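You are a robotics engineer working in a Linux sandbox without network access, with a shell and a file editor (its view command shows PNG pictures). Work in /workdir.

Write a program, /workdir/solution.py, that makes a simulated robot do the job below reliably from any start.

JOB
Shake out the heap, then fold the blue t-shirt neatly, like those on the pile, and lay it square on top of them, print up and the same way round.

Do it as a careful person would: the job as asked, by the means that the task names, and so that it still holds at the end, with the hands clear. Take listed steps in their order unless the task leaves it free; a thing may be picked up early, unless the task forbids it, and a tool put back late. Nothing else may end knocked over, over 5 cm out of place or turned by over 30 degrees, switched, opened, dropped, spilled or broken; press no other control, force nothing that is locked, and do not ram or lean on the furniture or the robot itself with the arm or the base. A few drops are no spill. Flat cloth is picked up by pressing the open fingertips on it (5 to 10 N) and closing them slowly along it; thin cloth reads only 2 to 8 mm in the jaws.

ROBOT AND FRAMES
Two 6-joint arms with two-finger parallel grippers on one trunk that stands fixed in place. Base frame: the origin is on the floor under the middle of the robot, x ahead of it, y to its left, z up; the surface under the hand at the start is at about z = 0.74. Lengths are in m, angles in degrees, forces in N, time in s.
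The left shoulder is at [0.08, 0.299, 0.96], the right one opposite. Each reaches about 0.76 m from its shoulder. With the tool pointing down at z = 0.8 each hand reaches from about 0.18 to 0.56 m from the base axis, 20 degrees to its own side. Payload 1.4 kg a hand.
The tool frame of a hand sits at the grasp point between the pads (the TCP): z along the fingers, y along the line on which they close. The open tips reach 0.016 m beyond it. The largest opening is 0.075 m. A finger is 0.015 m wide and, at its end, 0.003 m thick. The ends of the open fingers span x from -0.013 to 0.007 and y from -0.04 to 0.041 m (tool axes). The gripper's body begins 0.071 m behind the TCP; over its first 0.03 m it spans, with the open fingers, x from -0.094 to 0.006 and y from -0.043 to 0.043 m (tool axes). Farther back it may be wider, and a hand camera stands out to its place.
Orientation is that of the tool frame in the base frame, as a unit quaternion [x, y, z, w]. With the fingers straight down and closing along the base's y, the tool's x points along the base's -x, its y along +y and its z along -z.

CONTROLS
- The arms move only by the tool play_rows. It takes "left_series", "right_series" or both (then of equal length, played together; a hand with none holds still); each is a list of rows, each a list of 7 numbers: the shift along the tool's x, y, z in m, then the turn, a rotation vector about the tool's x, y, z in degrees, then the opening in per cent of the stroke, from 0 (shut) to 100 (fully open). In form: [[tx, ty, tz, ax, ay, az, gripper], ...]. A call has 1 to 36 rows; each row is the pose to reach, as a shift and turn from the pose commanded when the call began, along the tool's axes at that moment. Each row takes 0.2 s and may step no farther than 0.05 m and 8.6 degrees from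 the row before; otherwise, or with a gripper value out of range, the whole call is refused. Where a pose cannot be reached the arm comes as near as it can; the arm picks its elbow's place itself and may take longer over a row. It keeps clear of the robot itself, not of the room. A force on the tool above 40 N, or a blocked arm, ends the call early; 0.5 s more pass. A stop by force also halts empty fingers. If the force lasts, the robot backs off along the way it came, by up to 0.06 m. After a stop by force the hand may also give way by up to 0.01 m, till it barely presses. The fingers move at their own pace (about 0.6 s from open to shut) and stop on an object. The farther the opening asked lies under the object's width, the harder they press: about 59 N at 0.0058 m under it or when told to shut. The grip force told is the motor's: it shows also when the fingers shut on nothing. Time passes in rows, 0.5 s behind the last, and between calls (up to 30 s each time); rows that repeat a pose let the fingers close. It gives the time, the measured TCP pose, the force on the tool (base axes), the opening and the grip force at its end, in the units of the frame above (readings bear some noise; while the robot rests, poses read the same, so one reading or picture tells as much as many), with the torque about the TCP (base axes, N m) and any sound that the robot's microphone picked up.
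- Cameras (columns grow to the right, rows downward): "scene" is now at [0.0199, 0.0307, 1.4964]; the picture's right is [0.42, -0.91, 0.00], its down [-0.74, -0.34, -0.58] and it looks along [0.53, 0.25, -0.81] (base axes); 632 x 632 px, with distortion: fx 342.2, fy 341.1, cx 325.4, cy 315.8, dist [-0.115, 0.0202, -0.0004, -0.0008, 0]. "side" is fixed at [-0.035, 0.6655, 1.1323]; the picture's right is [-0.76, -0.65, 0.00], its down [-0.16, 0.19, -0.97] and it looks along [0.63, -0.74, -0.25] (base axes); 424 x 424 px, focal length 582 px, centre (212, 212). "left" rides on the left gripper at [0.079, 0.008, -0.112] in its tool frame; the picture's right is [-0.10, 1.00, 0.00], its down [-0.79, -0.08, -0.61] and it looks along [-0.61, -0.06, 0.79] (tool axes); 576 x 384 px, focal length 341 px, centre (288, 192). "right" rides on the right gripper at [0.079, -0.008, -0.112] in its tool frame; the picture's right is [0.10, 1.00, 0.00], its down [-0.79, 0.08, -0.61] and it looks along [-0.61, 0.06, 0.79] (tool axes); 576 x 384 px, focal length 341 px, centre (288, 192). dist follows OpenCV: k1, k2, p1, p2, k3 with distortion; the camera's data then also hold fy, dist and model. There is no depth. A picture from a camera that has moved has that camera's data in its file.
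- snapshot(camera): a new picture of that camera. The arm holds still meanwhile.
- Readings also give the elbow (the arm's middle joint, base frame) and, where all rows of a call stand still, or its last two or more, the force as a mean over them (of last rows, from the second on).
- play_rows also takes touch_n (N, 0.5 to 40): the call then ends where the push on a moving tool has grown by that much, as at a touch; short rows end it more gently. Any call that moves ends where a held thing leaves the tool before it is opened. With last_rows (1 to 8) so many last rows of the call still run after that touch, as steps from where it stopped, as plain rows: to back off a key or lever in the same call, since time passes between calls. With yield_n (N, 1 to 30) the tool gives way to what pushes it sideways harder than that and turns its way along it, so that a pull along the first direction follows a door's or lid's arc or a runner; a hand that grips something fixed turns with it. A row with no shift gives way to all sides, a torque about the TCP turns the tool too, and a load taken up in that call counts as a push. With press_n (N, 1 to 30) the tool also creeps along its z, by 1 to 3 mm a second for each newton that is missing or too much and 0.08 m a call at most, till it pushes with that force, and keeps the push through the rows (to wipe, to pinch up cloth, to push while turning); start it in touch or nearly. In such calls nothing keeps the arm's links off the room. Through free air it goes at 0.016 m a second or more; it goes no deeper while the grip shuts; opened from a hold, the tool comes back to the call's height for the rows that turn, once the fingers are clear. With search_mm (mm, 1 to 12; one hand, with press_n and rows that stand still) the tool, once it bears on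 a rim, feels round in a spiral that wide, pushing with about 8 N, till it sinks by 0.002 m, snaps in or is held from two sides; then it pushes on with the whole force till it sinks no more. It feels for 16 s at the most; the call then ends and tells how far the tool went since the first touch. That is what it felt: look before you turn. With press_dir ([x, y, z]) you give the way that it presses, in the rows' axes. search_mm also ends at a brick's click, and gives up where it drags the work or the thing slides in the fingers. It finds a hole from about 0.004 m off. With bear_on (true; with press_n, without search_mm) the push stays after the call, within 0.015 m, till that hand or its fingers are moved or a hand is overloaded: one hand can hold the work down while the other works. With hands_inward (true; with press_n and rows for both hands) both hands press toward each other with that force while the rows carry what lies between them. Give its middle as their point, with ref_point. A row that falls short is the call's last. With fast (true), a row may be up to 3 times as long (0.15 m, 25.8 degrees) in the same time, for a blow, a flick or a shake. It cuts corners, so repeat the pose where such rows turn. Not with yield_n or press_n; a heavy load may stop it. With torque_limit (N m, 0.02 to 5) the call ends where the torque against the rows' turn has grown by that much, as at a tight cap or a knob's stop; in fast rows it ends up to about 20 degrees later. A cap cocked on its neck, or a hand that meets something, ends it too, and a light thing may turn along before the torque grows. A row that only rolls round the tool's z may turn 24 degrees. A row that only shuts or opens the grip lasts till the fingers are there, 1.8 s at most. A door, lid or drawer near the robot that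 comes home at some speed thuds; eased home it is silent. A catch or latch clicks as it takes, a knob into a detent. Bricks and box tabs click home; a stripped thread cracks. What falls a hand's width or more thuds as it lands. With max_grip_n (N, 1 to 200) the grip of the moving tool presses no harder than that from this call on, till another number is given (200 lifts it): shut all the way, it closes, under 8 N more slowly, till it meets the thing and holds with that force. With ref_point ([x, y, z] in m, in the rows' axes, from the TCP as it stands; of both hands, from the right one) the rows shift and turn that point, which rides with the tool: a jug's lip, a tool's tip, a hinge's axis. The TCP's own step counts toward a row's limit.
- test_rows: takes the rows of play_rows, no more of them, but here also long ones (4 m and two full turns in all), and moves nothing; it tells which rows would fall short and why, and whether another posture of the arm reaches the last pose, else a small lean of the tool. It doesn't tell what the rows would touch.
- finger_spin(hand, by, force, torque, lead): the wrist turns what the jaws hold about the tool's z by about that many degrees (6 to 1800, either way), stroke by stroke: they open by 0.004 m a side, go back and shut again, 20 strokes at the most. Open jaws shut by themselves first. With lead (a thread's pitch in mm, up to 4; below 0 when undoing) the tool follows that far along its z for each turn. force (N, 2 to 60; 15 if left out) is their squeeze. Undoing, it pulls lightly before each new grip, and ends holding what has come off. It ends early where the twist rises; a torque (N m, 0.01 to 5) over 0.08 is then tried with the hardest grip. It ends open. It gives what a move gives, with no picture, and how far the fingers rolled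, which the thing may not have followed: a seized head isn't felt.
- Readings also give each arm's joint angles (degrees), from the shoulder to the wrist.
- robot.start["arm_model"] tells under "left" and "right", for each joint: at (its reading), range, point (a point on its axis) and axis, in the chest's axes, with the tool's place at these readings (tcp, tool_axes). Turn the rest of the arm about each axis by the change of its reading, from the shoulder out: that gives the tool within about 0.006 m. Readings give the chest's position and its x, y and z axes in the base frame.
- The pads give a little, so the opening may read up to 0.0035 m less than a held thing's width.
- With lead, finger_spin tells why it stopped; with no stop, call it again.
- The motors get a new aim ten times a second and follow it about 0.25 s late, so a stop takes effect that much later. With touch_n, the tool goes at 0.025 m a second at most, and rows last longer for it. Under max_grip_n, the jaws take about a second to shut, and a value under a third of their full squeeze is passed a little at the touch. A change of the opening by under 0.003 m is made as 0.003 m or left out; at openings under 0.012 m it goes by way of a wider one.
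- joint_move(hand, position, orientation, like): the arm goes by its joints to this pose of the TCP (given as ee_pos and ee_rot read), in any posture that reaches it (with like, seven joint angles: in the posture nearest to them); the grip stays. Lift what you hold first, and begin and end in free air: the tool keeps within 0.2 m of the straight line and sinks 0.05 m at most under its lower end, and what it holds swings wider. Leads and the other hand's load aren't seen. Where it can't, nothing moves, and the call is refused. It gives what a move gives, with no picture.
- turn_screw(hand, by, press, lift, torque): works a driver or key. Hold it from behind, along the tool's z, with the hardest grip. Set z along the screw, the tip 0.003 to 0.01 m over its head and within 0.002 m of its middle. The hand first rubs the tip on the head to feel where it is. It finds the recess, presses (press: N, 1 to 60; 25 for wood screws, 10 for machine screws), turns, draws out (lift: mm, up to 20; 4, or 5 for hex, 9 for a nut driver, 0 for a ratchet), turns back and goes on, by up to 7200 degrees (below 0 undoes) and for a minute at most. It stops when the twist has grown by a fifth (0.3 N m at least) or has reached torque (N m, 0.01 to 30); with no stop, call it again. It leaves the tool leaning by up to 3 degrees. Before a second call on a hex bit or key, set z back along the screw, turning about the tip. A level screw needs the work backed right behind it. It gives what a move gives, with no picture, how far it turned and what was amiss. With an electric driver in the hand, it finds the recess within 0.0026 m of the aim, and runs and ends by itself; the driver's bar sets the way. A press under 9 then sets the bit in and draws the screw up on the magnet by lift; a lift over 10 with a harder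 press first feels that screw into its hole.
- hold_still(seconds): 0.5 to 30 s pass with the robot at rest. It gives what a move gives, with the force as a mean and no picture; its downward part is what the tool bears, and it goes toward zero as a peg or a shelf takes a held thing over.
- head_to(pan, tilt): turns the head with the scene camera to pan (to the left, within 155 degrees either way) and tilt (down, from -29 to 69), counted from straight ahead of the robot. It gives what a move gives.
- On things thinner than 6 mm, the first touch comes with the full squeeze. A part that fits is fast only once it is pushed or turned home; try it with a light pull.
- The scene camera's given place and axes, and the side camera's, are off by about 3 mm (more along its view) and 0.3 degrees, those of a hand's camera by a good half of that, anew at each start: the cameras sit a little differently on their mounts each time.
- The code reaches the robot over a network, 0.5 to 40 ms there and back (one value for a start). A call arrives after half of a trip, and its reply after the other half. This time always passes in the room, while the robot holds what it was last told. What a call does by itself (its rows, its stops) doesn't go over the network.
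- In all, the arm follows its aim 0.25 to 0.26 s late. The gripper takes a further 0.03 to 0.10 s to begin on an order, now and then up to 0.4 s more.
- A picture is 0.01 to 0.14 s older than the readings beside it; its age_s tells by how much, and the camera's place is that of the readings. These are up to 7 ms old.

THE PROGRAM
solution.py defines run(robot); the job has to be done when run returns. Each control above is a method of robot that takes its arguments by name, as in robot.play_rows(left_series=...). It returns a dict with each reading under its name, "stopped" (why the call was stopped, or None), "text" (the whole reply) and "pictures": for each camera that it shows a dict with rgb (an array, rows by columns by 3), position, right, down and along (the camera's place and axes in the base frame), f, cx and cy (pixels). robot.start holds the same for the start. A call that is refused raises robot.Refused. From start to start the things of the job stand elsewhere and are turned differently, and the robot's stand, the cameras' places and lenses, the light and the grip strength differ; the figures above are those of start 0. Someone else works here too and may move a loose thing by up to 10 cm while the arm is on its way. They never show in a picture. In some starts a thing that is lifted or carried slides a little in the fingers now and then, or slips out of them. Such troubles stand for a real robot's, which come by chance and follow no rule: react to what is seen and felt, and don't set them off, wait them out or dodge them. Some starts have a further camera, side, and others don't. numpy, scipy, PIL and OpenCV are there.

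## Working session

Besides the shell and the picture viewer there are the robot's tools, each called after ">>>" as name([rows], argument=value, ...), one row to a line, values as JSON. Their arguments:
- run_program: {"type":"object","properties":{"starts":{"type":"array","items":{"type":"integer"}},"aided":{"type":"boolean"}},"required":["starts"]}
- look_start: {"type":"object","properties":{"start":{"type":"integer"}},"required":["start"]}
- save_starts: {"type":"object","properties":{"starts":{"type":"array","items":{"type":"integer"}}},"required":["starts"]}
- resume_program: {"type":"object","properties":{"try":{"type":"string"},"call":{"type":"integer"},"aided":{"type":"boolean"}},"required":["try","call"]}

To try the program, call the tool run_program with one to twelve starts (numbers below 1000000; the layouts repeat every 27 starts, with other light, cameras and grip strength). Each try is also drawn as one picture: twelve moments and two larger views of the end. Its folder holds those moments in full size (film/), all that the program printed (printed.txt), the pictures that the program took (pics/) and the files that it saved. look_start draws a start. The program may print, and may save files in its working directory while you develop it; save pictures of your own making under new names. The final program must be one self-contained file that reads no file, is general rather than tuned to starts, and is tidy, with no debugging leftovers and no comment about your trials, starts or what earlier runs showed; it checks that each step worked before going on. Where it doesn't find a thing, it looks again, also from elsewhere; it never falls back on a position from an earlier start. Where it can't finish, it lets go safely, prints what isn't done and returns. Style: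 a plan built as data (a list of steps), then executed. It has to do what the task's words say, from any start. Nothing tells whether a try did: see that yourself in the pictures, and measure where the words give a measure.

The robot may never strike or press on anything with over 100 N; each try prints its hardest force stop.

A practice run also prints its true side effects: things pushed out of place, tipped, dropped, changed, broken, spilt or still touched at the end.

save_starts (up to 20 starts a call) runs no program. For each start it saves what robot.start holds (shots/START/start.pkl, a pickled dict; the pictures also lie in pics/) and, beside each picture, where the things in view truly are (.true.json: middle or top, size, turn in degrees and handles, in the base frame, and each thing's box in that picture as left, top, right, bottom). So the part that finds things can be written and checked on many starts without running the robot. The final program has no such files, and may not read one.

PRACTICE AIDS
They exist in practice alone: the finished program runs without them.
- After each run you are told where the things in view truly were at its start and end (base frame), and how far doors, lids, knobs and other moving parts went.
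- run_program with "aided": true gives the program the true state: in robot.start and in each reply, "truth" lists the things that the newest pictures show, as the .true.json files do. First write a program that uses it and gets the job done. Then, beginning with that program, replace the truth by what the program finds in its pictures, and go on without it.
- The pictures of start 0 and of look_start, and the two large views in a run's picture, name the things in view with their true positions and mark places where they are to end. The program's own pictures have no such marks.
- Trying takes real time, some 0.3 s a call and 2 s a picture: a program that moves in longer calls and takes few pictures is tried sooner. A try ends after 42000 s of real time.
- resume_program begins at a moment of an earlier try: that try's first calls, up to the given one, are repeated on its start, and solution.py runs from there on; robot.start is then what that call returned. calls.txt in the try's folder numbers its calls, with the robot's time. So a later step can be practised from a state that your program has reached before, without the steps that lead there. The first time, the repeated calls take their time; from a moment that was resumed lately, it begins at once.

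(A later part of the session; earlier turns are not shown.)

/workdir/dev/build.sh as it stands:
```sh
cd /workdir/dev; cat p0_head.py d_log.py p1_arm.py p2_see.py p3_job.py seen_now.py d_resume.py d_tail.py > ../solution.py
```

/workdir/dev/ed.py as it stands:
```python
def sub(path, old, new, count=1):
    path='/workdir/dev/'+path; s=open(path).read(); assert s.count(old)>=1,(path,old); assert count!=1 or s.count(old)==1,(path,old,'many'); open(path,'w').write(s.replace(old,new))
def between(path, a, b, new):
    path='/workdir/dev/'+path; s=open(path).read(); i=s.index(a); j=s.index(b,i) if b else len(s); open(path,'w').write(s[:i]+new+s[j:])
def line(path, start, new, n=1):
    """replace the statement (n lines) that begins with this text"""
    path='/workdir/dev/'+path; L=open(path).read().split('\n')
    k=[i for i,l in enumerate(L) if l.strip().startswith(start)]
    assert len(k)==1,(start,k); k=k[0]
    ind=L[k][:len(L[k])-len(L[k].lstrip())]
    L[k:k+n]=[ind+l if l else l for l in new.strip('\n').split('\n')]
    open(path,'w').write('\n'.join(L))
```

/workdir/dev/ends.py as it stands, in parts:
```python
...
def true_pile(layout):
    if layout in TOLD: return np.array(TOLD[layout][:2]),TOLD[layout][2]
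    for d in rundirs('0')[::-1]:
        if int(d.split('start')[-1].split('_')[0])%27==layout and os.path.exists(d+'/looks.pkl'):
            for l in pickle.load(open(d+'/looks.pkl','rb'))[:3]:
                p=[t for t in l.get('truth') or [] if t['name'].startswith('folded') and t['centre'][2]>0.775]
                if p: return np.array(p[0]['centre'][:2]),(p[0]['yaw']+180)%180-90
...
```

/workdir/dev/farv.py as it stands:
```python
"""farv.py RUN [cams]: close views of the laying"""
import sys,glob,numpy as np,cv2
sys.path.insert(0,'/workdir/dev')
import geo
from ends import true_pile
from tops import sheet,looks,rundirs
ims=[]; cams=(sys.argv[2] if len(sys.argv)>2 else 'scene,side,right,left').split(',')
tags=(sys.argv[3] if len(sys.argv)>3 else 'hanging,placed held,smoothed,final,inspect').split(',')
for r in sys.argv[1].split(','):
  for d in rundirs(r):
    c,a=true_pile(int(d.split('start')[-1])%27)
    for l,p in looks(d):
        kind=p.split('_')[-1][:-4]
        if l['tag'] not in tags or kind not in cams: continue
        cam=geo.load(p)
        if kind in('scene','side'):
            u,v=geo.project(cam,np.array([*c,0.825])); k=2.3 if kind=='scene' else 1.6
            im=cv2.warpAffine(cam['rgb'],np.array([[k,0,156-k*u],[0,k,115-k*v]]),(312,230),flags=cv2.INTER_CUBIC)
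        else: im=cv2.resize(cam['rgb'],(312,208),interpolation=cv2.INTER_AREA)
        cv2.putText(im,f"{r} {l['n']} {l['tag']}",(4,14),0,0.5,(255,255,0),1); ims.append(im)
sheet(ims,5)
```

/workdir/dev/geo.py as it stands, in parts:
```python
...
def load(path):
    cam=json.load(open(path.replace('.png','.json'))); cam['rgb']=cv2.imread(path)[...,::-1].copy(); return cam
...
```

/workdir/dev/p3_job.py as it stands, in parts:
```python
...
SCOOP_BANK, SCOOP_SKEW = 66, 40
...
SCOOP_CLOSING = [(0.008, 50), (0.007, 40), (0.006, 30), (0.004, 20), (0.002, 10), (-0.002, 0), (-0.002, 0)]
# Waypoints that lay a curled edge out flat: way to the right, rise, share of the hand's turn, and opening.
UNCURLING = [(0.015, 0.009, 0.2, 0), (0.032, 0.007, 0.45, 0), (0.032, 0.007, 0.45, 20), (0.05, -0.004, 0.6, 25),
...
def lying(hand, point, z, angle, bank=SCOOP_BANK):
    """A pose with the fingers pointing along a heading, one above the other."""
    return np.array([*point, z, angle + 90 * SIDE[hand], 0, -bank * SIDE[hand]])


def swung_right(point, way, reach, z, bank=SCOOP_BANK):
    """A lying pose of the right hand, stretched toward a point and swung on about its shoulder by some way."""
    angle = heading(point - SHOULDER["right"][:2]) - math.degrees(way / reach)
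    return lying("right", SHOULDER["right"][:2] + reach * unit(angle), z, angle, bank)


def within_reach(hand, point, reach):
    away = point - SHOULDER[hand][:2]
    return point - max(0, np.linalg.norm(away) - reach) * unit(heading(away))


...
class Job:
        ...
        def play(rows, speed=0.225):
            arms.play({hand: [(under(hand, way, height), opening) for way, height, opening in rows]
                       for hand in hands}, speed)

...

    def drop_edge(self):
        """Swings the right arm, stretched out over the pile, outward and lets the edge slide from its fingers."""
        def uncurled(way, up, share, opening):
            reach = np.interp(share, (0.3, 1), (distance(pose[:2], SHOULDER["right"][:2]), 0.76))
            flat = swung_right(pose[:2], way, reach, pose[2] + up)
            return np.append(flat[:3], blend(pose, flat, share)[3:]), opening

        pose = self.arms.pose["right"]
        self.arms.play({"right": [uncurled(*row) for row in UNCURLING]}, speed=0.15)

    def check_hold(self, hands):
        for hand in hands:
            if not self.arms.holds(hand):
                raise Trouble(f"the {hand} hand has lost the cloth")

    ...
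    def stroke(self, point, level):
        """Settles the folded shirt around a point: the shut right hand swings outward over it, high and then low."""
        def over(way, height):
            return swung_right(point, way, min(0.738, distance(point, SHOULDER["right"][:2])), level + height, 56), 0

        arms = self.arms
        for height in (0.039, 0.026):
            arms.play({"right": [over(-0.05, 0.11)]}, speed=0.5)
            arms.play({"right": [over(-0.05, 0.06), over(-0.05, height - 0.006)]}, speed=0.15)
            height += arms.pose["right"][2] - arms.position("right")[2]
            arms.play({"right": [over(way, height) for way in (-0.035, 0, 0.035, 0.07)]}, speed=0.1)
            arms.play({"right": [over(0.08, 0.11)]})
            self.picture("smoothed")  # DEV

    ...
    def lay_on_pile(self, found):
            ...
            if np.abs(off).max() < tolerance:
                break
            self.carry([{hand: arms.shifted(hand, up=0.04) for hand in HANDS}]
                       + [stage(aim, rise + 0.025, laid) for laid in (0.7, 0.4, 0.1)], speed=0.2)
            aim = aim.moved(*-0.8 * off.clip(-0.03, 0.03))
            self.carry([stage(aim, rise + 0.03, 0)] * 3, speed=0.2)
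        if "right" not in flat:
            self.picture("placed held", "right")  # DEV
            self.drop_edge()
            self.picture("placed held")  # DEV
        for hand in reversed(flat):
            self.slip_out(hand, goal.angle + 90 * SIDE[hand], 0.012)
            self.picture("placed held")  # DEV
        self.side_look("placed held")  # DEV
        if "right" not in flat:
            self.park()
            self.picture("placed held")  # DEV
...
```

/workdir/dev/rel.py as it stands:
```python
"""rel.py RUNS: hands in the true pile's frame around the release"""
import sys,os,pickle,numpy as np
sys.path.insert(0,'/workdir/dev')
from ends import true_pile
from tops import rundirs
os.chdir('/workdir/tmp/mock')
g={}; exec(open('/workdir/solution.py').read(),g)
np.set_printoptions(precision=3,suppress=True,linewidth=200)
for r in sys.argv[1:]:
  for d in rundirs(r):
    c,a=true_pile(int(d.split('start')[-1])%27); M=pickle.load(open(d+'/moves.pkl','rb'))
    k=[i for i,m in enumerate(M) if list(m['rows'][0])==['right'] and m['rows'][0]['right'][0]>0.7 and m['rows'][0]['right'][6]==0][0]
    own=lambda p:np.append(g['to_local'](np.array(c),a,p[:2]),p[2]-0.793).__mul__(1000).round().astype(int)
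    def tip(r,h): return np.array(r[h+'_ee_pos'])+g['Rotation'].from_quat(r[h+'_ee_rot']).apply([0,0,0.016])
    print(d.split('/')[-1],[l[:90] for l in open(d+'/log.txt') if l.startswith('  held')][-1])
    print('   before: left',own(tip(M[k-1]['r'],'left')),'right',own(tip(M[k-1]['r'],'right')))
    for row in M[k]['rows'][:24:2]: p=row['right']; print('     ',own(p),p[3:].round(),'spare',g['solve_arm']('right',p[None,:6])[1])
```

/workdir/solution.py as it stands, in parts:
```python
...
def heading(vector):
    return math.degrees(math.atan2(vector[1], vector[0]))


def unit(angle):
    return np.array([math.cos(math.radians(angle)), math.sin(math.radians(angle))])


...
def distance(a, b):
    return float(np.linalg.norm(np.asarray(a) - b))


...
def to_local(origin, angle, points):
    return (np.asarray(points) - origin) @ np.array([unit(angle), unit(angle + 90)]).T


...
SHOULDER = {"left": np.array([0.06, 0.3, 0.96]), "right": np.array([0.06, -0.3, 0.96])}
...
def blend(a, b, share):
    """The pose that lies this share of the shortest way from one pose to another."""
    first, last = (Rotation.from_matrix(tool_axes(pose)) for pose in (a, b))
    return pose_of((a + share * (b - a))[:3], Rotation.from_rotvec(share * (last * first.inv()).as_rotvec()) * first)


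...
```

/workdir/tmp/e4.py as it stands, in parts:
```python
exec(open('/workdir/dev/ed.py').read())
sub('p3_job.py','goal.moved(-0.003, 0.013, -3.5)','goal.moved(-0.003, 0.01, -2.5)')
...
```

```bash
cd /workdir && cat > tmp/e.py <<'E'
exec(open('/workdir/dev/ed.py').read())
line('p3_job.py','# Waypoints that lay a curled','''# Waypoints that lay a curled edge out flat: way outward, rise, share of the hand's turn, and opening.
UNCURLING = [(0.018, 0.01, 0.2, 0), (0.035, 0.01, 0.4, 0), (0.05, 0, 0.6, 0), (0.05, 0, 0.6, 25),
             (0.1, -0.02, 0.8, 30), (0.16, -0.02, 1, 30), (0.18, 0.05, 1, 30)]''',3)
between('p3_job.py','def swung_right(','def within_reach(','''def stretched_right(point, reach, z, bank=SCOOP_BANK):
    """A lying pose of the right hand that points away from its shoulder, as near to a point as a reach allows."""
    return lying("right", within_reach("right", point, reach), z, heading(point - SHOULDER["right"][:2]), bank)


''')
between('p3_job.py','    def drop_edge(self):','    def check_hold','''    def uncurl(self, angle):
        """Rolls the right hand flat as it takes its edge along a heading, and lets the edge slide from the fingers."""
        def rolled(way, up, share, opening):
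            flat = stretched_right(pose[:2] + way * unit(angle), 0.731 + 0.027 * share, pose[2] + up)
            return np.append(flat[:3], blend(pose, flat, share)[3:]), opening

        pose = self.arms.pose["right"]
        self.arms.play({"right": [rolled(*waypoint) for waypoint in UNCURLING]}, speed=0.15)

''')
sub('p3_job.py','self.drop_edge()','self.uncurl(goal.angle - 75)')
sub('p3_job.py','''            return swung_right(point, way, min(0.738, distance(point, SHOULDER["right"][:2])), level + height, 56), 0

        arms = self.arms
''','''            return stretched_right(point + way * unit(heading(away) - 90), reach, level + height, 56), 0

        arms, away = self.arms, point - SHOULDER["right"][:2]
        reach = min(0.738, np.linalg.norm(away))
''')
E
python3 tmp/e.py && sh dev/build.sh && for l in 8 13 15 23 25; do python3 dev/mock2.py $l 2>&1 | tr '|' '\n' | grep -i "pile\|stack\|trouble\|error\|lay" | tr '\n' ' '; echo; cp tmp/mock/moves.pkl tmp/moves_$l.pkl; done; cat > tmp/t.py <<'E'
import numpy as np,os,pickle,glob,sys
sys.path.insert(0,'/workdir/dev')
from ends import true_pile
os.chdir('/workdir/tmp/mock')
g={}; exec(open('/workdir/solution.py').read(),g); globals().update(g)
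np.set_printoptions(precision=3,suppress=True,linewidth=200)
for l in (8,13,15,23,25):
    pile=true_pile(l); M=pickle.load(open(f'/workdir/tmp/moves_{l}.pkl','rb'))
    k=[i for i,m in enumerate(M) if list(m['rows'][0])==['right'] and m['rows'][0]['right'][0]>0.7 and m['rows'][0]['right'][6]==0][0]
    pose=[m for m in M[:k] if 'right' in m['rows'][0]][-1]['rows'][-1]['right']
    print(l,len(M[k]['rows']),' '.join(f"{(to_local(*pile,p[:2])*1000).round().astype(int)}{'o' if p[6] else ''}" for p in [pose]+[r['right'] for r in M[k]['rows'][2::3]]))
E
python3 tmp/t.py
```

```text
 pile ok 64s cpu0.6 d30 a22 g35   LAYOUT 8 flat [0.37 0.45] -72.0 down [0.43 0.43] -68.0 strip [0.36 0.38] -68.0 pile [ 0.72 -0.13] 34 
 pile ok 63s cpu0.8 d15 a22 g35   LAYOUT 13 flat [0.36 0.46] -72.0 down [0.43 0.44] -68.0 strip [0.36 0.38] -68.0 pile [ 0.72 -0.14] 45 
 pile ok 66s cpu0.8 d30 a22 g35   LAYOUT 15 flat [0.36 0.46] -72.0 down [0.44 0.43] -70.0 strip [0.36 0.37] -70.0 pile [ 0.74 -0.15] 58 
 pile ok 65s cpu1.0 d30 a25 g35   LAYOUT 23 flat [0.36 0.46] -72.0 down [0.43 0.45] -68.0 strip [0.36 0.38] -68.0 pile [ 0.73 -0.09] 36 
 pile ok 65s cpu0.8 d30 a25 g35   LAYOUT 25 flat [0.36 0.46] -72.0 down [0.43 0.45] -68.0 strip [0.35 0.39] -68.0 pile [ 0.71 -0.13] 53 
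8 36 [ 44 -37] [ 49 -57] [ 49 -62] [ 49 -67] [ 50 -71] [ 50 -75] [ 50 -80] [ 47 -91]o [  38 -118]o [  34 -128]o [  32 -135]o [  27 -147]o [  21 -160]o
13 35 [ 36 -28] [ 39 -45] [ 39 -48] [ 38 -51] [ 38 -55] [ 37 -57] [ 37 -63] [ 36 -69]o [ 26 -90]o [  18 -104]o [  12 -115]o [   5 -127]o
15 36 [ 38 -41] [ 29 -42] [ 25 -45] [ 25 -49] [ 24 -52] [ 23 -56] [ 23 -60]o [ 20 -64]o [ 15 -72]o [ 10 -79]o [  6 -84]o [  3 -88]o [ -1 -92]o
23 36 [ 39 -36] [ 31 -42] [ 26 -47] [ 26 -54] [ 26 -57] [ 26 -62] [ 26 -69] [ 27 -74]o [  18 -100]o [  13 -115]o [   9 -126]o [   7 -132]o [   3 -143]o
25 36 [ 37 -30] [ 40 -41] [ 42 -50] [ 43 -55] [ 43 -59] [ 43 -63] [ 43 -68] [ 42 -72]o [ 32 -90]o [  25 -102]o [  21 -107]o [  16 -115]o [   9 -124]o
```

>>> resume_program(try="059_start310", call=125, aided=true)

```text
start 310: the program ran to its end; ended at 296 s after 45 calls; force stops 0; side effects: none; picture: runs/069_start310/film.png
truly, at the start (base frame, m): blue t-shirt middle [0.383, 0.284, 0.777], its own corners (two of the hem, then the upper outer ends) [[0.423, 0.341, 0.742], [0.412, 0.288, 0.742], [0.312, 0.199, 0.741], [0.348, 0.339, 0.745]], the middle of its top edge [0.355, 0.265, 0.797], 17% lying open
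truly, at the end (base frame, m): blue t-shirt middle [0.727, -0.143, 0.808], its own corners (two of the hem, then the upper outer ends) [[0.76, -0.025, 0.795], [0.8, -0.093, 0.82], [0.726, -0.173, 0.805], [0.747, -0.149, 0.812]], the middle of its top edge [0.814, -0.067, 0.8], 26% lying open
233 s: find the pile and the shirt
235 s: lay it on the pile
The shirt lies folded on the pile.
```

>>> resume_program(try="059_start322", call=106, aided=true)

```text
start 322: the program ran to its end; ended at 273 s after 47 calls; force stops 0; side effects: none; picture: runs/070_start322/film.png
truly, at the start (base frame, m): blue t-shirt middle [0.383, 0.284, 0.777], its own corners (two of the hem, then the upper outer ends) [[0.423, 0.341, 0.742], [0.412, 0.288, 0.742], [0.312, 0.199, 0.741], [0.348, 0.339, 0.745]], the middle of its top edge [0.355, 0.265, 0.797], 17% lying open
truly, at the end (base frame, m): blue t-shirt middle [0.705, -0.116, 0.808], its own corners (two of the hem, then the upper outer ends) [[0.7, -0.037, 0.795], [0.785, -0.077, 0.806], [0.715, -0.089, 0.798], [0.725, -0.131, 0.815]], the middle of its top edge [0.771, -0.018, 0.787], 27% lying open
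210 s: find the pile and the shirt
212 s: lay it on the pile
The shirt lies folded on the pile.
```

```bash
cd /workdir && python3 dev/farv.py 069,070 scene,left 'placed held,smoothed,final,inspect' && python3 dev/judge.py 069 070; for r in 069 070; do grep  "  held {\|  off\|stack" runs/${r}_*/log.txt | cut -c1-200; done; python3 dev/rel.py 069 070
```

```text
069_start310
   placed held corners [[-102, -94], [-107, 95], [108, -12], [103, 97]] neck [108 -12] hem [[108, 45], [73, -11]] high 106 mean 27
   placed held corners [[-86, -118], [-106, 91], [91, -106], [105, 94]] neck [109 -22] hem [[109, 44], [86, -31]] high 57 mean 16
   placed held corners [[-85, -118], [-107, 90], [94, -103], [106, 99]] neck [113 -20] hem [[108, 46], [86, -29]] high 57 mean 16
   smoothed corners [[-86, -119], [-107, 90], [108, -100], [106, 99]] neck [116 -19] hem [[108, 46], [88, -29]] high 50 mean 15
   smoothed corners [[-86, -119], [-107, 90], [114, -101], [107, 95]] neck [116 -22] hem [[108, 46], [87, -30]] high 39 mean 15
   final corners [[-86, -119], [-107, 90], [114, -101], [107, 95]] neck [116 -22] hem [[108, 46], [87, -30]] high 39 mean 15
070_start322
   placed held corners [[-97, -79], [-97, 112], [114, -7], [88, 111]] neck [94 12] hem [[63, 55], [62, -24]] high 98 mean 27
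   placed held corners [[-78, -98], [-99, 103], [119, -100], [90, 109]] neck [123  10] hem [[64, 56], [86, -35]] high 52 mean 15
   placed held corners [[-78, -98], [-99, 103], [121, -97], [92, 112]] neck [125  12] hem [[67, 58], [87, -33]] high 51 mean 15
   smoothed corners [[-78, -98], [-99, 103], [121, -97], [92, 112]] neck [125  12] hem [[67, 58], [87, -33]] high 51 mean 15
   smoothed corners [[-81, -99], [-99, 103], [121, -96], [92, 112]] neck [125  13] hem [[67, 58], [87, -34]] high 44 mean 15
   final corners [[-81, -99], [-99, 103], [121, -96], [92, 112]] neck [125  13] hem [[67, 58], [87, -34]] high 44 mean 15
  held {'left': array([0.154, 0.078]), 'right': array([ 0.157, -0.063])} sun [ 0.071 -0.003] {'left': 0.7294276385114802, 'right': 0.752523870093072}
  off [-7.  3.]
  stack overhang 0.004 sun 0.0063 added 0.0111 [-0.001 -0.007]
  held {'left': array([0.148, 0.075]), 'right': array([ 0.15 , -0.083])} sun [0.082 0.004] {'left': 0.7318219775120899, 'right': 0.7461384753642949}
  off [2. 9.]
  stack overhang 0.000 sun 0.0060 added 0.0082 [0.007 0.013]
069_start310   held {'left': array([0.154, 0.078]), 'right': array([ 0.157, -0.063])} sun [ 0.071 -0.00
   before: left [44 71  6] right [ 36 -22  79]
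      [ 38 -29  75] [ 40.  62. -32.   0.] spare [0.03]
      [ 40 -38  80] [ 33.  66. -20.   0.] spare [0.022]
      [ 41 -45  83] [25. 69. -8.  0.] spare [0.018]
      [ 40 -51  83] [19. 69.  4.  0.] spare [0.015]
      [ 39 -57  80] [13. 69. 16.  0.] spare [0.013]
      [ 39 -63  75] [ 5. 67. 29.  0.] spare [0.012]
      [ 38 -65  73] [ 2. 66. 35. 25.] spare [0.013]
      [ 33 -77  65] [-9. 59. 43. 27.] spare [0.01]
      [ 28 -88  57] [-19.  53.  52.  29.] spare [0.011]
      [ 23 -96  53] [-30.  45.  58.  30.] spare [0.01]
      [  20 -102   53] [-42.  35.  59.  30.] spare [0.007]
      [  19 -105   53] [-48.  30.  66.  30.] spare [0.015]
070_start322   held {'left': array([0.148, 0.075]), 'right': array([ 0.15 , -0.083])} sun [0.082 0.004]
   before: left [37 82  1] right [ 32 -33  71]
      [ 34 -42  69] [ 43.  61. -37.   0.] spare [0.039]
      [ 36 -51  74] [ 35.  63. -25.   0.] spare [0.023]
      [ 37 -59  76] [ 26.  64. -12.   0.] spare [0.012]
      [ 37 -66  76] [17. 65.  1.  0.] spare [0.007]
      [ 37 -70  75] [ 7. 65. 10.  0.] spare [0.007]
      [ 37 -74  71] [-1. 64. 20.  0.] spare [0.006]
      [ 36 -79  66] [-2. 62. 33.  0.] spare [0.007]
      [ 33 -85  61] [-7. 59. 38. 26.] spare [0.007]
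      [ 26 -97  51] [-17.  54.  50.  29.] spare [0.01]
      [  21 -105   46] [-28.  46.  57.  30.] spare [0.011]
      [  18 -110   46] [-40.  36.  59.  30.] spare [0.007]
      [  16 -112   46] [-52.  31.  60.  30.] spare [0.01]
```

View /workdir/tmp/a.jpg

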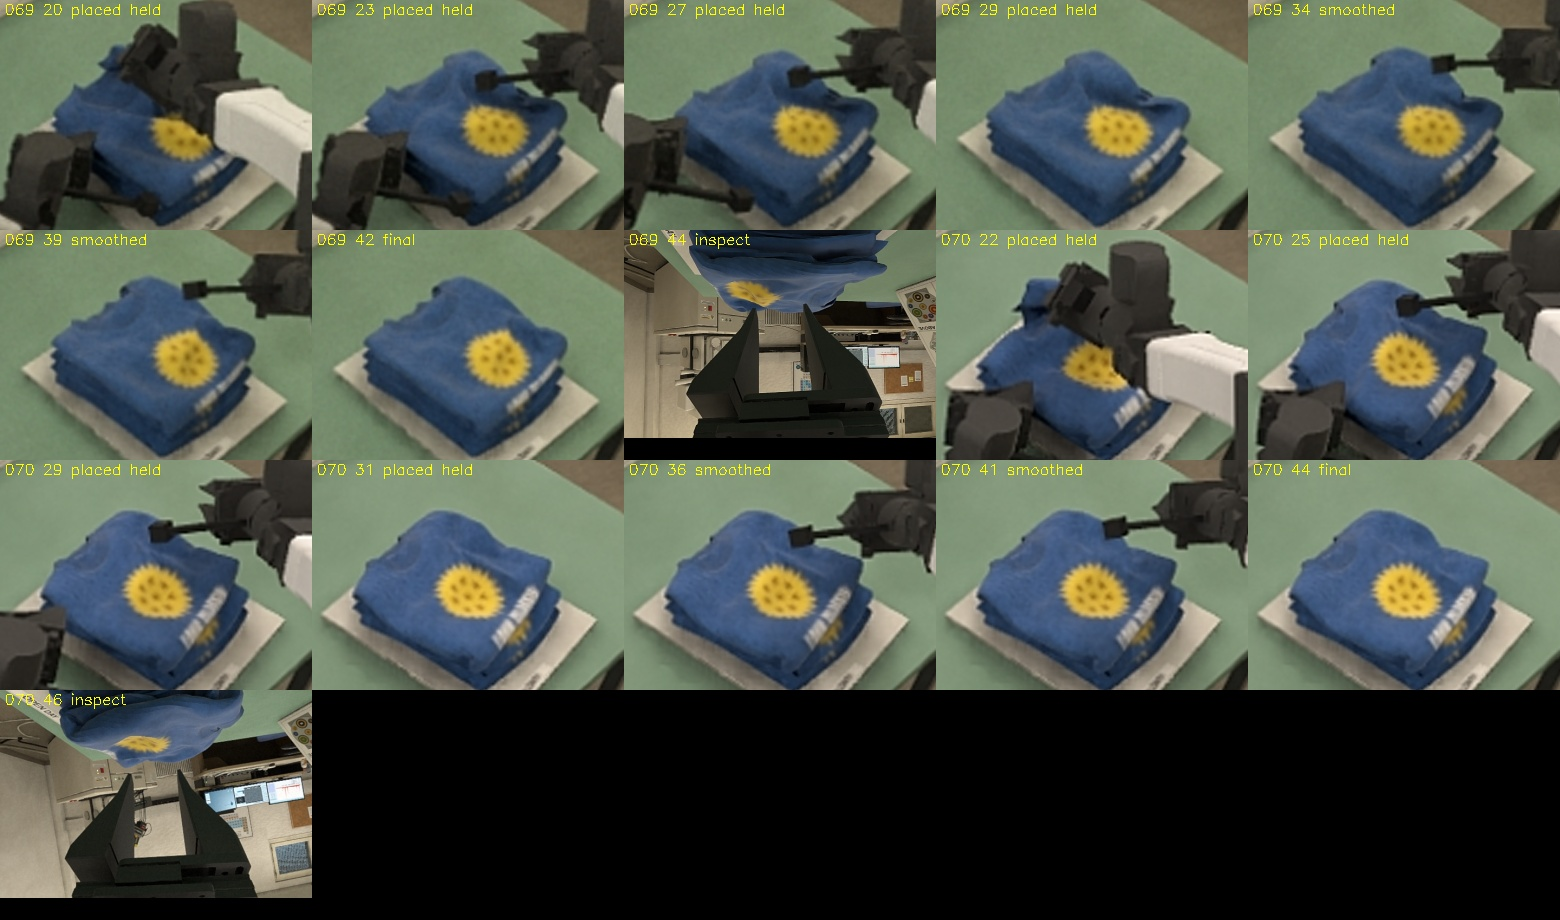

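```bash
cd /workdir && cat > tmp/e.py <<'E'
exec(open('/workdir/dev/ed.py').read())
line('p3_job.py','UNCURLING =','''UNCURLING = [(0.015, 0.009, 0.2, 0), (0.03, 0.008, 0.4, 0), (0.043, 0, 0.56, 0), (0.043, 0, 0.56, 22),
             (0.085, -0.02, 0.8, 30), (0.135, -0.02, 1, 30), (0.155, 0.05, 1, 30)]''',2)
sub('p3_job.py','self.uncurl(goal.angle - 75)','self.uncurl(goal.angle - 103)')
sub('p3_job.py','for height in (0.039, 0.026):','for height in (0.039, 0.027):')
E
python3 tmp/e.py && sh dev/build.sh && python3 dev/mock2.py 15 2>&1 | tr '|' '\n' | grep -i "pile\|stack\|trouble\|error\|lay"
```

```text
 pile ok 66s cpu0.9 d30 a22 g35 
 LAYOUT 15 flat [0.36 0.46] -72.0 down [0.44 0.43] -70.0 strip [0.36 0.37] -70.0 pile [ 0.74 -0.15] 58
```

>>> resume_program(try="059_start322", call=106, aided=true)

```text
start 322: the program ran to its end; ended at 273 s after 47 calls; force stops 0; side effects: none; picture: runs/071_start322/film.png
truly, at the start (base frame, m): blue t-shirt middle [0.383, 0.284, 0.777], its own corners (two of the hem, then the upper outer ends) [[0.423, 0.341, 0.742], [0.412, 0.288, 0.742], [0.312, 0.199, 0.741], [0.348, 0.339, 0.745]], the middle of its top edge [0.355, 0.265, 0.797], 17% lying open
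truly, at the end (base frame, m): blue t-shirt middle [0.701, -0.122, 0.809], its own corners (two of the hem, then the upper outer ends) [[0.691, -0.049, 0.795], [0.78, -0.091, 0.816], [0.709, -0.094, 0.798], [0.718, -0.139, 0.816]], the middle of its top edge [0.763, -0.042, 0.795], 26% lying open
210 s: find the pile and the shirt
212 s: lay it on the pile
The shirt lies folded on the pile.
```

>>> resume_program(try="059_start310", call=125, aided=true)

```text
start 310: the program ran to its end; ended at 296 s after 45 calls; force stops 0; side effects: none; picture: runs/072_start310/film.png
truly, at the start (base frame, m): blue t-shirt middle [0.383, 0.284, 0.777], its own corners (two of the hem, then the upper outer ends) [[0.423, 0.341, 0.742], [0.412, 0.288, 0.742], [0.312, 0.199, 0.741], [0.348, 0.339, 0.745]], the middle of its top edge [0.355, 0.265, 0.797], 17% lying open
truly, at the end (base frame, m): blue t-shirt middle [0.723, -0.144, 0.807], its own corners (two of the hem, then the upper outer ends) [[0.758, -0.02, 0.795], [0.804, -0.102, 0.806], [0.722, -0.169, 0.805], [0.737, -0.149, 0.819]], the middle of its top edge [0.82, -0.071, 0.795], 27% lying open
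233 s: find the pile and the shirt
235 s: lay it on the pile
The shirt lies folded on the pile.
```

```bash
cd /workdir && python3 dev/farv.py 071,072 scene,left 'placed held,smoothed,final,inspect' && python3 dev/judge.py 071 072; for r in 071 072; do grep  "  held {\|  off\|stack" runs/${r}_*/log.txt | cut -c1-200; done; python3 dev/rel.py 071 072
```

```text
071_start322
   placed held corners [[-89, -82], [-98, 112], [110, -7], [71, 112]] neck [91 12] hem [[51, 57], [59, -24]] high 97 mean 28
   placed held corners [[-97, -77], [-98, 112], [110, -7], [71, 112]] neck [91 12] hem [[51, 57], [59, -24]] high 97 mean 28
   placed held corners [[-92, -96], [-98, 107], [96, -96], [82, 106]] neck [99  2] hem [[51, 56], [71, -41]] high 57 mean 16
   placed held corners [[-91, -94], [-100, 108], [96, -93], [81, 110]] neck [99  6] hem [[52, 58], [72, -36]] high 56 mean 17
   placed held corners [[-91, -94], [-100, 108], [97, -92], [81, 110]] neck [99  6] hem [[52, 58], [72, -36]] high 56 mean 17
   smoothed corners [[-92, -94], [-100, 108], [92, -100], [81, 110]] neck [99  6] hem [[52, 58], [72, -36]] high 47 mean 16
   smoothed corners [[-95, -94], [-99, 108], [97, -97], [82, 108]] neck [101   5] hem [[52, 58], [72, -38]] high 40 mean 16
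   final corners [[-95, -94], [-99, 108], [97, -97], [82, 108]] neck [101   5] hem [[52, 58], [72, -38]] high 40 mean 16
072_start310
   placed held corners [[-103, -95], [-105, 102], [109, -16], [107, 95]] neck [111 -14] hem [[110, 48], [70, -15]] high 104 mean 26
   placed held corners [[-95, -110], [-104, 99], [98, -111], [108, 94]] neck [117 -26] hem [[112, 47], [83, -37]] high 51 mean 14
   placed held corners [[-94, -112], [-105, 99], [100, -108], [109, 97]] neck [118 -23] hem [[110, 50], [83, -35]] high 51 mean 15
   smoothed corners [[-97, -111], [-105, 99], [103, -114], [110, 89]] neck [117 -29] hem [[111, 51], [83, -39]] high 41 mean 14
   final corners [[-97, -111], [-105, 99], [103, -114], [110, 89]] neck [117 -29] hem [[111, 51], [83, -39]] high 41 mean 14
  held {'left': array([0.149, 0.074]), 'right': array([ 0.15 , -0.083])} sun [0.081 0.004] {'left': 0.7317286217848428, 'right': 0.74617077472896}
  off [2. 7.]
  stack overhang 0.002 sun 0.0057 added 0.0072 [0.002 0.011]
  held {'left': array([0.154, 0.077]), 'right': array([ 0.156, -0.065])} sun [ 0.071 -0.003] {'left': 0.7294289338375047, 'right': 0.7525493685820843}
  off [-1. -3.]
  stack overhang 0.007 sun 0.0059 added 0.0109 [-0.003 -0.007]
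071_start322   held {'left': array([0.149, 0.074]), 'right': array([ 0.15 , -0.083])} sun [0.081 0.004]
   before: left [38 80  3] right [ 32 -33  70]
      [ 32 -42  68] [ 43.  61. -37.   0.] spare [0.041]
      [ 30 -49  73] [ 35.  63. -25.   0.] spare [0.029]
      [ 28 -56  75] [ 27.  64. -12.   0.] spare [0.02]
      [ 26 -63  74] [21. 65.  1.  0.] spare [0.015]
      [ 25 -71  72] [14. 65. 14.  0.] spare [0.012]
      [ 22 -80  66] [ 7. 63. 28.  0.] spare [0.011]
      [ 20 -86  63] [ 2. 61. 32. 23.] spare [0.009]
      [ 16 -98  56] [-8. 58. 42. 26.] spare [0.009]
      [  11 -111   50] [-18.  54.  51.  29.] spare [0.012]
      [   6 -120   46] [-28.  47.  57.  30.] spare [0.012]
      [   2 -126   46] [-40.  38.  59.  30.] spare [0.008]
      [  -3 -132   46] [-51.  34.  61.  30.] spare [0.013]
072_start310   held {'left': array([0.154, 0.077]), 'right': array([ 0.156, -0.065])} sun [ 0.071 -0.00
   before: left [45 69  8] right [ 37 -24  79]
      [ 36 -30  75] [ 40.  62. -32.   0.] spare [0.031]
      [ 35 -37  79] [ 32.  66. -20.   0.] spare [0.027]
      [ 33 -45  81] [24. 67. -8.  0.] spare [0.021]
      [ 31 -52  81] [15. 65.  4.  0.] spare [0.012]
      [ 30 -59  79] [ 9. 65. 17.  0.] spare [0.012]
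      [ 28 -65  75] [ 6. 67. 29.  0.] spare [0.018]
      [ 27 -68  73] [ 5. 67. 36. 22.] spare [0.022]
      [ 23 -81  66] [-5. 62. 43. 25.] spare [0.016]
      [ 19 -94  59] [-15.  56.  50.  27.] spare [0.013]
      [  15 -107   53] [-25.  50.  57.  30.] spare [0.013]
      [  10 -114   53] [-37.  40.  59.  30.] spare [0.008]
      [   6 -120   53] [-46.  32.  63.  30.] spare [0.011]
```

View /workdir/tmp/a.jpg

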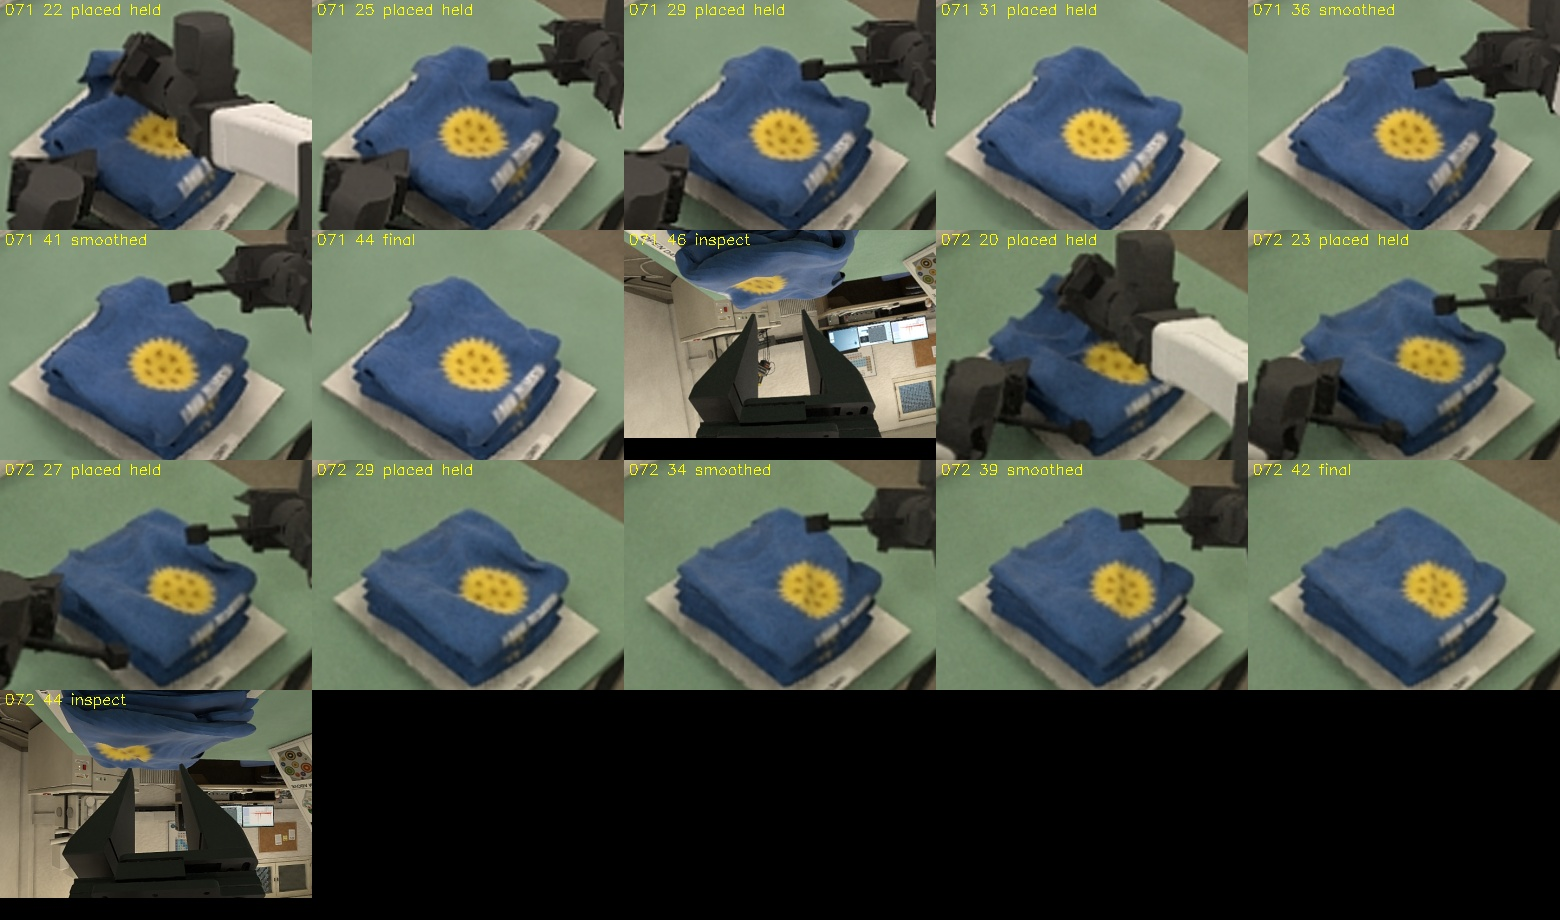

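```bash
cd /workdir && for d in $(ls -d keep/047_* keep/058_* runs/04[89]_* runs/05[0-7]_* 2>/dev/null); do h=$(grep "^  held {" $d/log.txt 2>/dev/null| tail -1 | sed "s/array//g; s/'left'://; s/'right'://" | cut -c1-75); f=$(python3 dev/judge.py $(basename $d) 2>/dev/null | grep "final" | tail -1); echo "$(basename $d) $h $f" | tr -s ' '; done | cut -c1-230; grep -n "def collar" -A22 dev/p2_see.py; grep -n "^SUN\|SUN," dev/p2_see.py | head
```

```text
047_start243 held { ([0.174, 0.082]), ([ 0.179, -0.073])} sun [0.062 0.017] {'left': final corners [[-96, -117], [-118, 98], [107, -89], [85, 112]] neck [104 27] hem [[104, 57], [86, -28]] high 38 mean 15
047_start245 held { ([0.172, 0.084]), ([ 0.181, -0.071])} sun [0.058 0.01 ] {'left': final corners [[-107, -103], [-121, 111], [98, -85], [90, 108]] neck [102 19] hem [[105, 61], [89, -58]] high 42 mean 16
047_start246 held { ([0.172, 0.085]), ([ 0.173, -0.065])} sun [0.072 0.008] {'left': final corners [[-92, -119], [-118, 92], [116, -92], [101, 97]] neck [118 8] hem [[99, 63], [85, -22]] high 41 mean 15
047_start248 held { ([0.166, 0.076]), ([ 0.168, -0.078])} sun [0.057 0.015] {'left': final corners [[-84, -114], [-116, 97], [101, -95], [88, 114]] neck [112 26] hem [[64, 62], [106, -32]] high 43 mean 16
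047_start251 held { ([0.153, 0.077]), ([ 0.155, -0.078])} sun [ 0.093 -0. ] {'left' final corners [[-118, -107], [-115, 97], [121, -89], [104, 77]] neck [113 -16] hem [[85, 48], [57, -18]] high 35 mean 14
047_start252 held { ([0.162, 0.07 ]), ([ 0.168, -0.051])} sun [0.057 0.015] {'left': final corners [[-91, -108], [-115, 94], [107, -85], [93, 97]] neck [94 20] hem [[74, 56], [99, -30]] high 47 mean 18
047_start254 held { ([0.169, 0.084]), ([ 0.172, -0.078])} sun [0.066 0.015] {'left': final corners [[-98, -110], [-104, 103], [106, -98], [95, 118]] neck [116 15] hem [[81, 62], [96, -39]] high 40 mean 16
047_start256 held { ([0.153, 0.064]), ([ 0.164, -0.068])} sun [0.075 0.009] {'left': final corners [[-120, -86], [-98, 117], [77, -115], [120, 81]] neck [117 -22] hem [[104, 36], [76, -44]] high 49 mean 14
047_start258 held { ([0.163, 0.069]), ([ 0.166, -0.055])} sun [0.073 0.001] {'left': final corners [[-131, -103], [-102, 100], [103, -97], [99, 80]] neck [104 -22] hem [[-42, -107], [72, -66]] high 40 mean 14
047_start260 held { ([0.165, 0.078]), ([ 0.167, -0.072])} sun [0.068 0.001] {'left': final corners [[-121, -97], [-117, 109], [107, -75], [94, 108]] neck [102 -1] hem [[81, 63], [85, -34]] high 44 mean 15
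047_start263 held { ([0.169, 0.084]), ([ 0.167, -0.08 ])} sun [0.061 0.011] {'left': final corners [[-93, -111], [-117, 94], [118, -79], [80, 118]] neck [108 17] hem [[102, 52], [109, -27]] high 44 mean 16
047_start268 held { ([0.156, 0.075]), ([ 0.16 , -0.073])} sun [0.073 0.011] {'left': final corners [[-110, -108], [-107, 109], [102, -97], [103, 80]] neck [112 -11] hem [[72, 32], [86, -48]] high 39 mean 14
058_start271 held { ([0.166, 0.079]), ([ 0.167, -0.088])} sun [0.072 0.017] {'left': final corners [[-120, -105], [-103, 116], [86, -94], [112, 99]] neck [108 8] hem [[91, 61], [78, -44]] high 40 mean 15
058_start276 held { ([0.159, 0.078]), ([ 0.163, -0.076])} sun [0.064 0.01 ] {'left': final corners [[-115, -103], [-116, 110], [86, -102], [92, 97]] neck [101 5] hem [[67, 63], [84, -43]] high 39 mean 17
058_start277 held { ([0.167, 0.076]), ([ 0.17 , -0.079])} sun [0.058 0.015] {'left': final corners [[-108, -94], [-114, 118], [100, -86], [87, 110]] neck [98 2] hem [[88, 46], [87, -68]] high 42 mean 16
058_start280 held { ([0.146, 0.088]), ([ 0.155, -0.075])} sun [0.066 0.009] {'left': final corners [[-119, -94], [-113, 119], [87, -115], [92, 83]] neck [101 -28] hem [[84, 56], [90, -36]] high 43 mean 16
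058_start282 held { ([0.159, 0.075]), ([ 0.159, -0.074])} sun [0.066 0.014] {'left': final corners [[-113, -103], [-114, 98], [100, -87], [94, 91]] neck [105 -4] hem [[95, 46], [76, -37]] high 43 mean 17
058_start284 held { ([0.177, 0.07 ]), ([ 0.175, -0.078])} sun [0.055 0.013] {'left': final corners [[-109, -100], [-99, 111], [110, -102], [115, 97]] neck [107 6] hem [[120, 37], [109, -35]] high 40 mean 14
058_start286 held { ([0.168, 0.092]), ([ 0.168, -0.074])} sun [0.059 0.013] {'left': final corners [[-128, -82], [-99, 132], [73, -102], [94, 103]] neck [93 11] hem [[97, 55], [82, -61]] high 45 mean 14
058_start288 held { ([0.161, 0.075]), ([ 0.161, -0.073])} sun [0.068 0.002] {'left': final corners [[-121, -98], [-117, 108], [107, -88], [102, 95]] neck [106 -7] hem [[104, 52], [85, -30]] high 36 mean 15
058_start289 held { ([0.163, 0.078]), ([ 0.17 , -0.079])} sun [0.062 0.006] {'left': final corners [[-106, -114], [-114, 99], [94, -104], [92, 102]] neck [93 -5] hem [[67, 50], [95, -57]] high 42 mean 17
058_start290 held { ([0.152, 0.081]), ([ 0.158, -0.08 ])} sun [ 0.065 -0.007] {'left' final corners [[-112, -101], [-108, 110], [106, -100], [88, 97]] neck [ 84 -14] hem [[55, 68], [90, -37]] high 47 mean 18
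058_start291 held { ([0.159, 0.079]), ([ 0.162, -0.067])} sun [0.067 0.013] {'left': final corners [[-122, -100], [-112, 113], [84, -103], [99, 98]] neck [106 2] hem [[84, 47], [86, -48]] high 38 mean 15
058_start294 held { ([0.167, 0.076]), ([ 0.166, -0.078])} sun [0.059 0.008] {'left': final corners [[-106, -110], [-110, 105], [106, -75], [102, 101]] neck [107 3] hem [[109, 55], [88, -17]] high 42 mean 15
048_start258 held { ([0.17, 0.08]), ([ 0.174, -0.072])} sun [0.074 0.003] {'left': 0. final corners [[-125, -115], [-124, 85], [85, -119], [83, 104]] neck [97 0] hem [[76, 36], [75, -46]] high 40 mean 14
049_start258 held { ([0.171, 0.082]), ([ 0.176, -0.075])} sun [0.074 0.003] {'left': final corners [[-121, -119], [-128, 84], [88, -113], [80, 109]] neck [100 1] hem [[81, 43], [78, -41]] high 37 mean 13
050_start256 held { ([0.169, 0.069]), ([ 0.171, -0.083])} sun [0.075 0.009] {'left': final corners [[-118, -93], [-99, 111], [115, -86], [114, 99]] neck [120 -1] hem [[102, 41], [72, -37]] high 39 mean 14
051_start258 held { ([0.169, 0.077]), ([ 0.174, -0.071])} sun [0.074 0.003] {'left': final corners [[-23, -187], [-156, -81], [-93, 98], [81, 86]] neck [ 78 -24] hem [[-86, -95], [11, -154]] high 47 mean 11
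052_start258 final corners [[-28, 413], [82, 207], [245, 294], [151, 492]] neck [154 237] hem [[177, 271], [113, 258]] high -10 mean -40
053_start258 held { ([0.169, 0.082]), ([ 0.172, -0.072])} sun [0.074 0.003] {'left': 
054_start258 held { ([0.158, 0.08 ]), ([ 0.161, -0.072])} sun [0.074 0.003] {'left': 
055_start258 
056_start258 held { ([0.157, 0.08 ]), ([ 0.161, -0.074])} sun [0.074 0.003] {'left': 
057_start256 held { ([0.152, 0.06 ]), ([ 0.152, -0.082])} sun [0.075 0.009] {'left': 
122:    def collar(self, frame):
123-        """The dip between the collar's two peaks near a frame's origin, or None."""
124-        outs, downs = np.arange(-0.12, 0.121, 0.002), np.arange(-0.05, 0.08, 0.001)
125-        depths = self.depth(frame.at(np.stack(np.meshgrid(downs, outs), axis=-1)))
126-        top = downs[-1] - 0.001 * (depths / CELL + 0.5).clip(0, 1).sum(axis=1)
127-        peaks = ((np.roll(top, 8) + np.roll(top, -8)) / 2 - top).clip(max=0.016) * (np.abs(outs) < 0.103)
128-        pairs = 0.8 * np.minimum(peaks[:, None], peaks) + 0.1 * (peaks[:, None] + peaks)
129-        pairs -= 8 * (outs - outs[:, None] - COLLAR_WIDTH) ** 2
130-        middle = sum(np.unravel_index(np.argmax(pairs), pairs.shape)) // 2
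131-        log("  collar %.1f" % (1000 * pairs.max()), top[middle], outs[middle])  # DEV
132-        return frame.at((top[middle], outs[middle])) if pairs.max() > 0.004 else None
133-
134-    def section(self, frame, axis, place, margin):
135-        """Where the region lies along one axis of a frame, close to one place on the other, given axis."""
136-        own = frame.own(self.points)
137-        values = own[np.abs(own[:, axis] - place) < margin, 1 - axis]
138-        if not len(values):
139-            raise Trouble("the shirt does not lie as it should")
140-        return values
141-
142-    def inside_edges(self, frame, along, inset):
143-        """For each hand the point that lies so far inside its edge of the region, at one place along a frame."""
144-        across = self.section(frame, 0, along, 0.015)
```

```bash
cd /workdir && python3 dev/ends.py '0[67][0127-9]'
```

```text
305 8 [ 0.707 -0.126] 35
320 23 [ 0.723 -0.091] 37
320 23 [ 0.723 -0.091] 37
310 13 [ 0.719 -0.136] 46
320 23 [ 0.723 -0.091] 37
310 13 [ 0.719 -0.136] 46
322 25 [ 0.706 -0.126] 53
322 25 [ 0.706 -0.126] 53
310 13 [ 0.719 -0.136] 46
```

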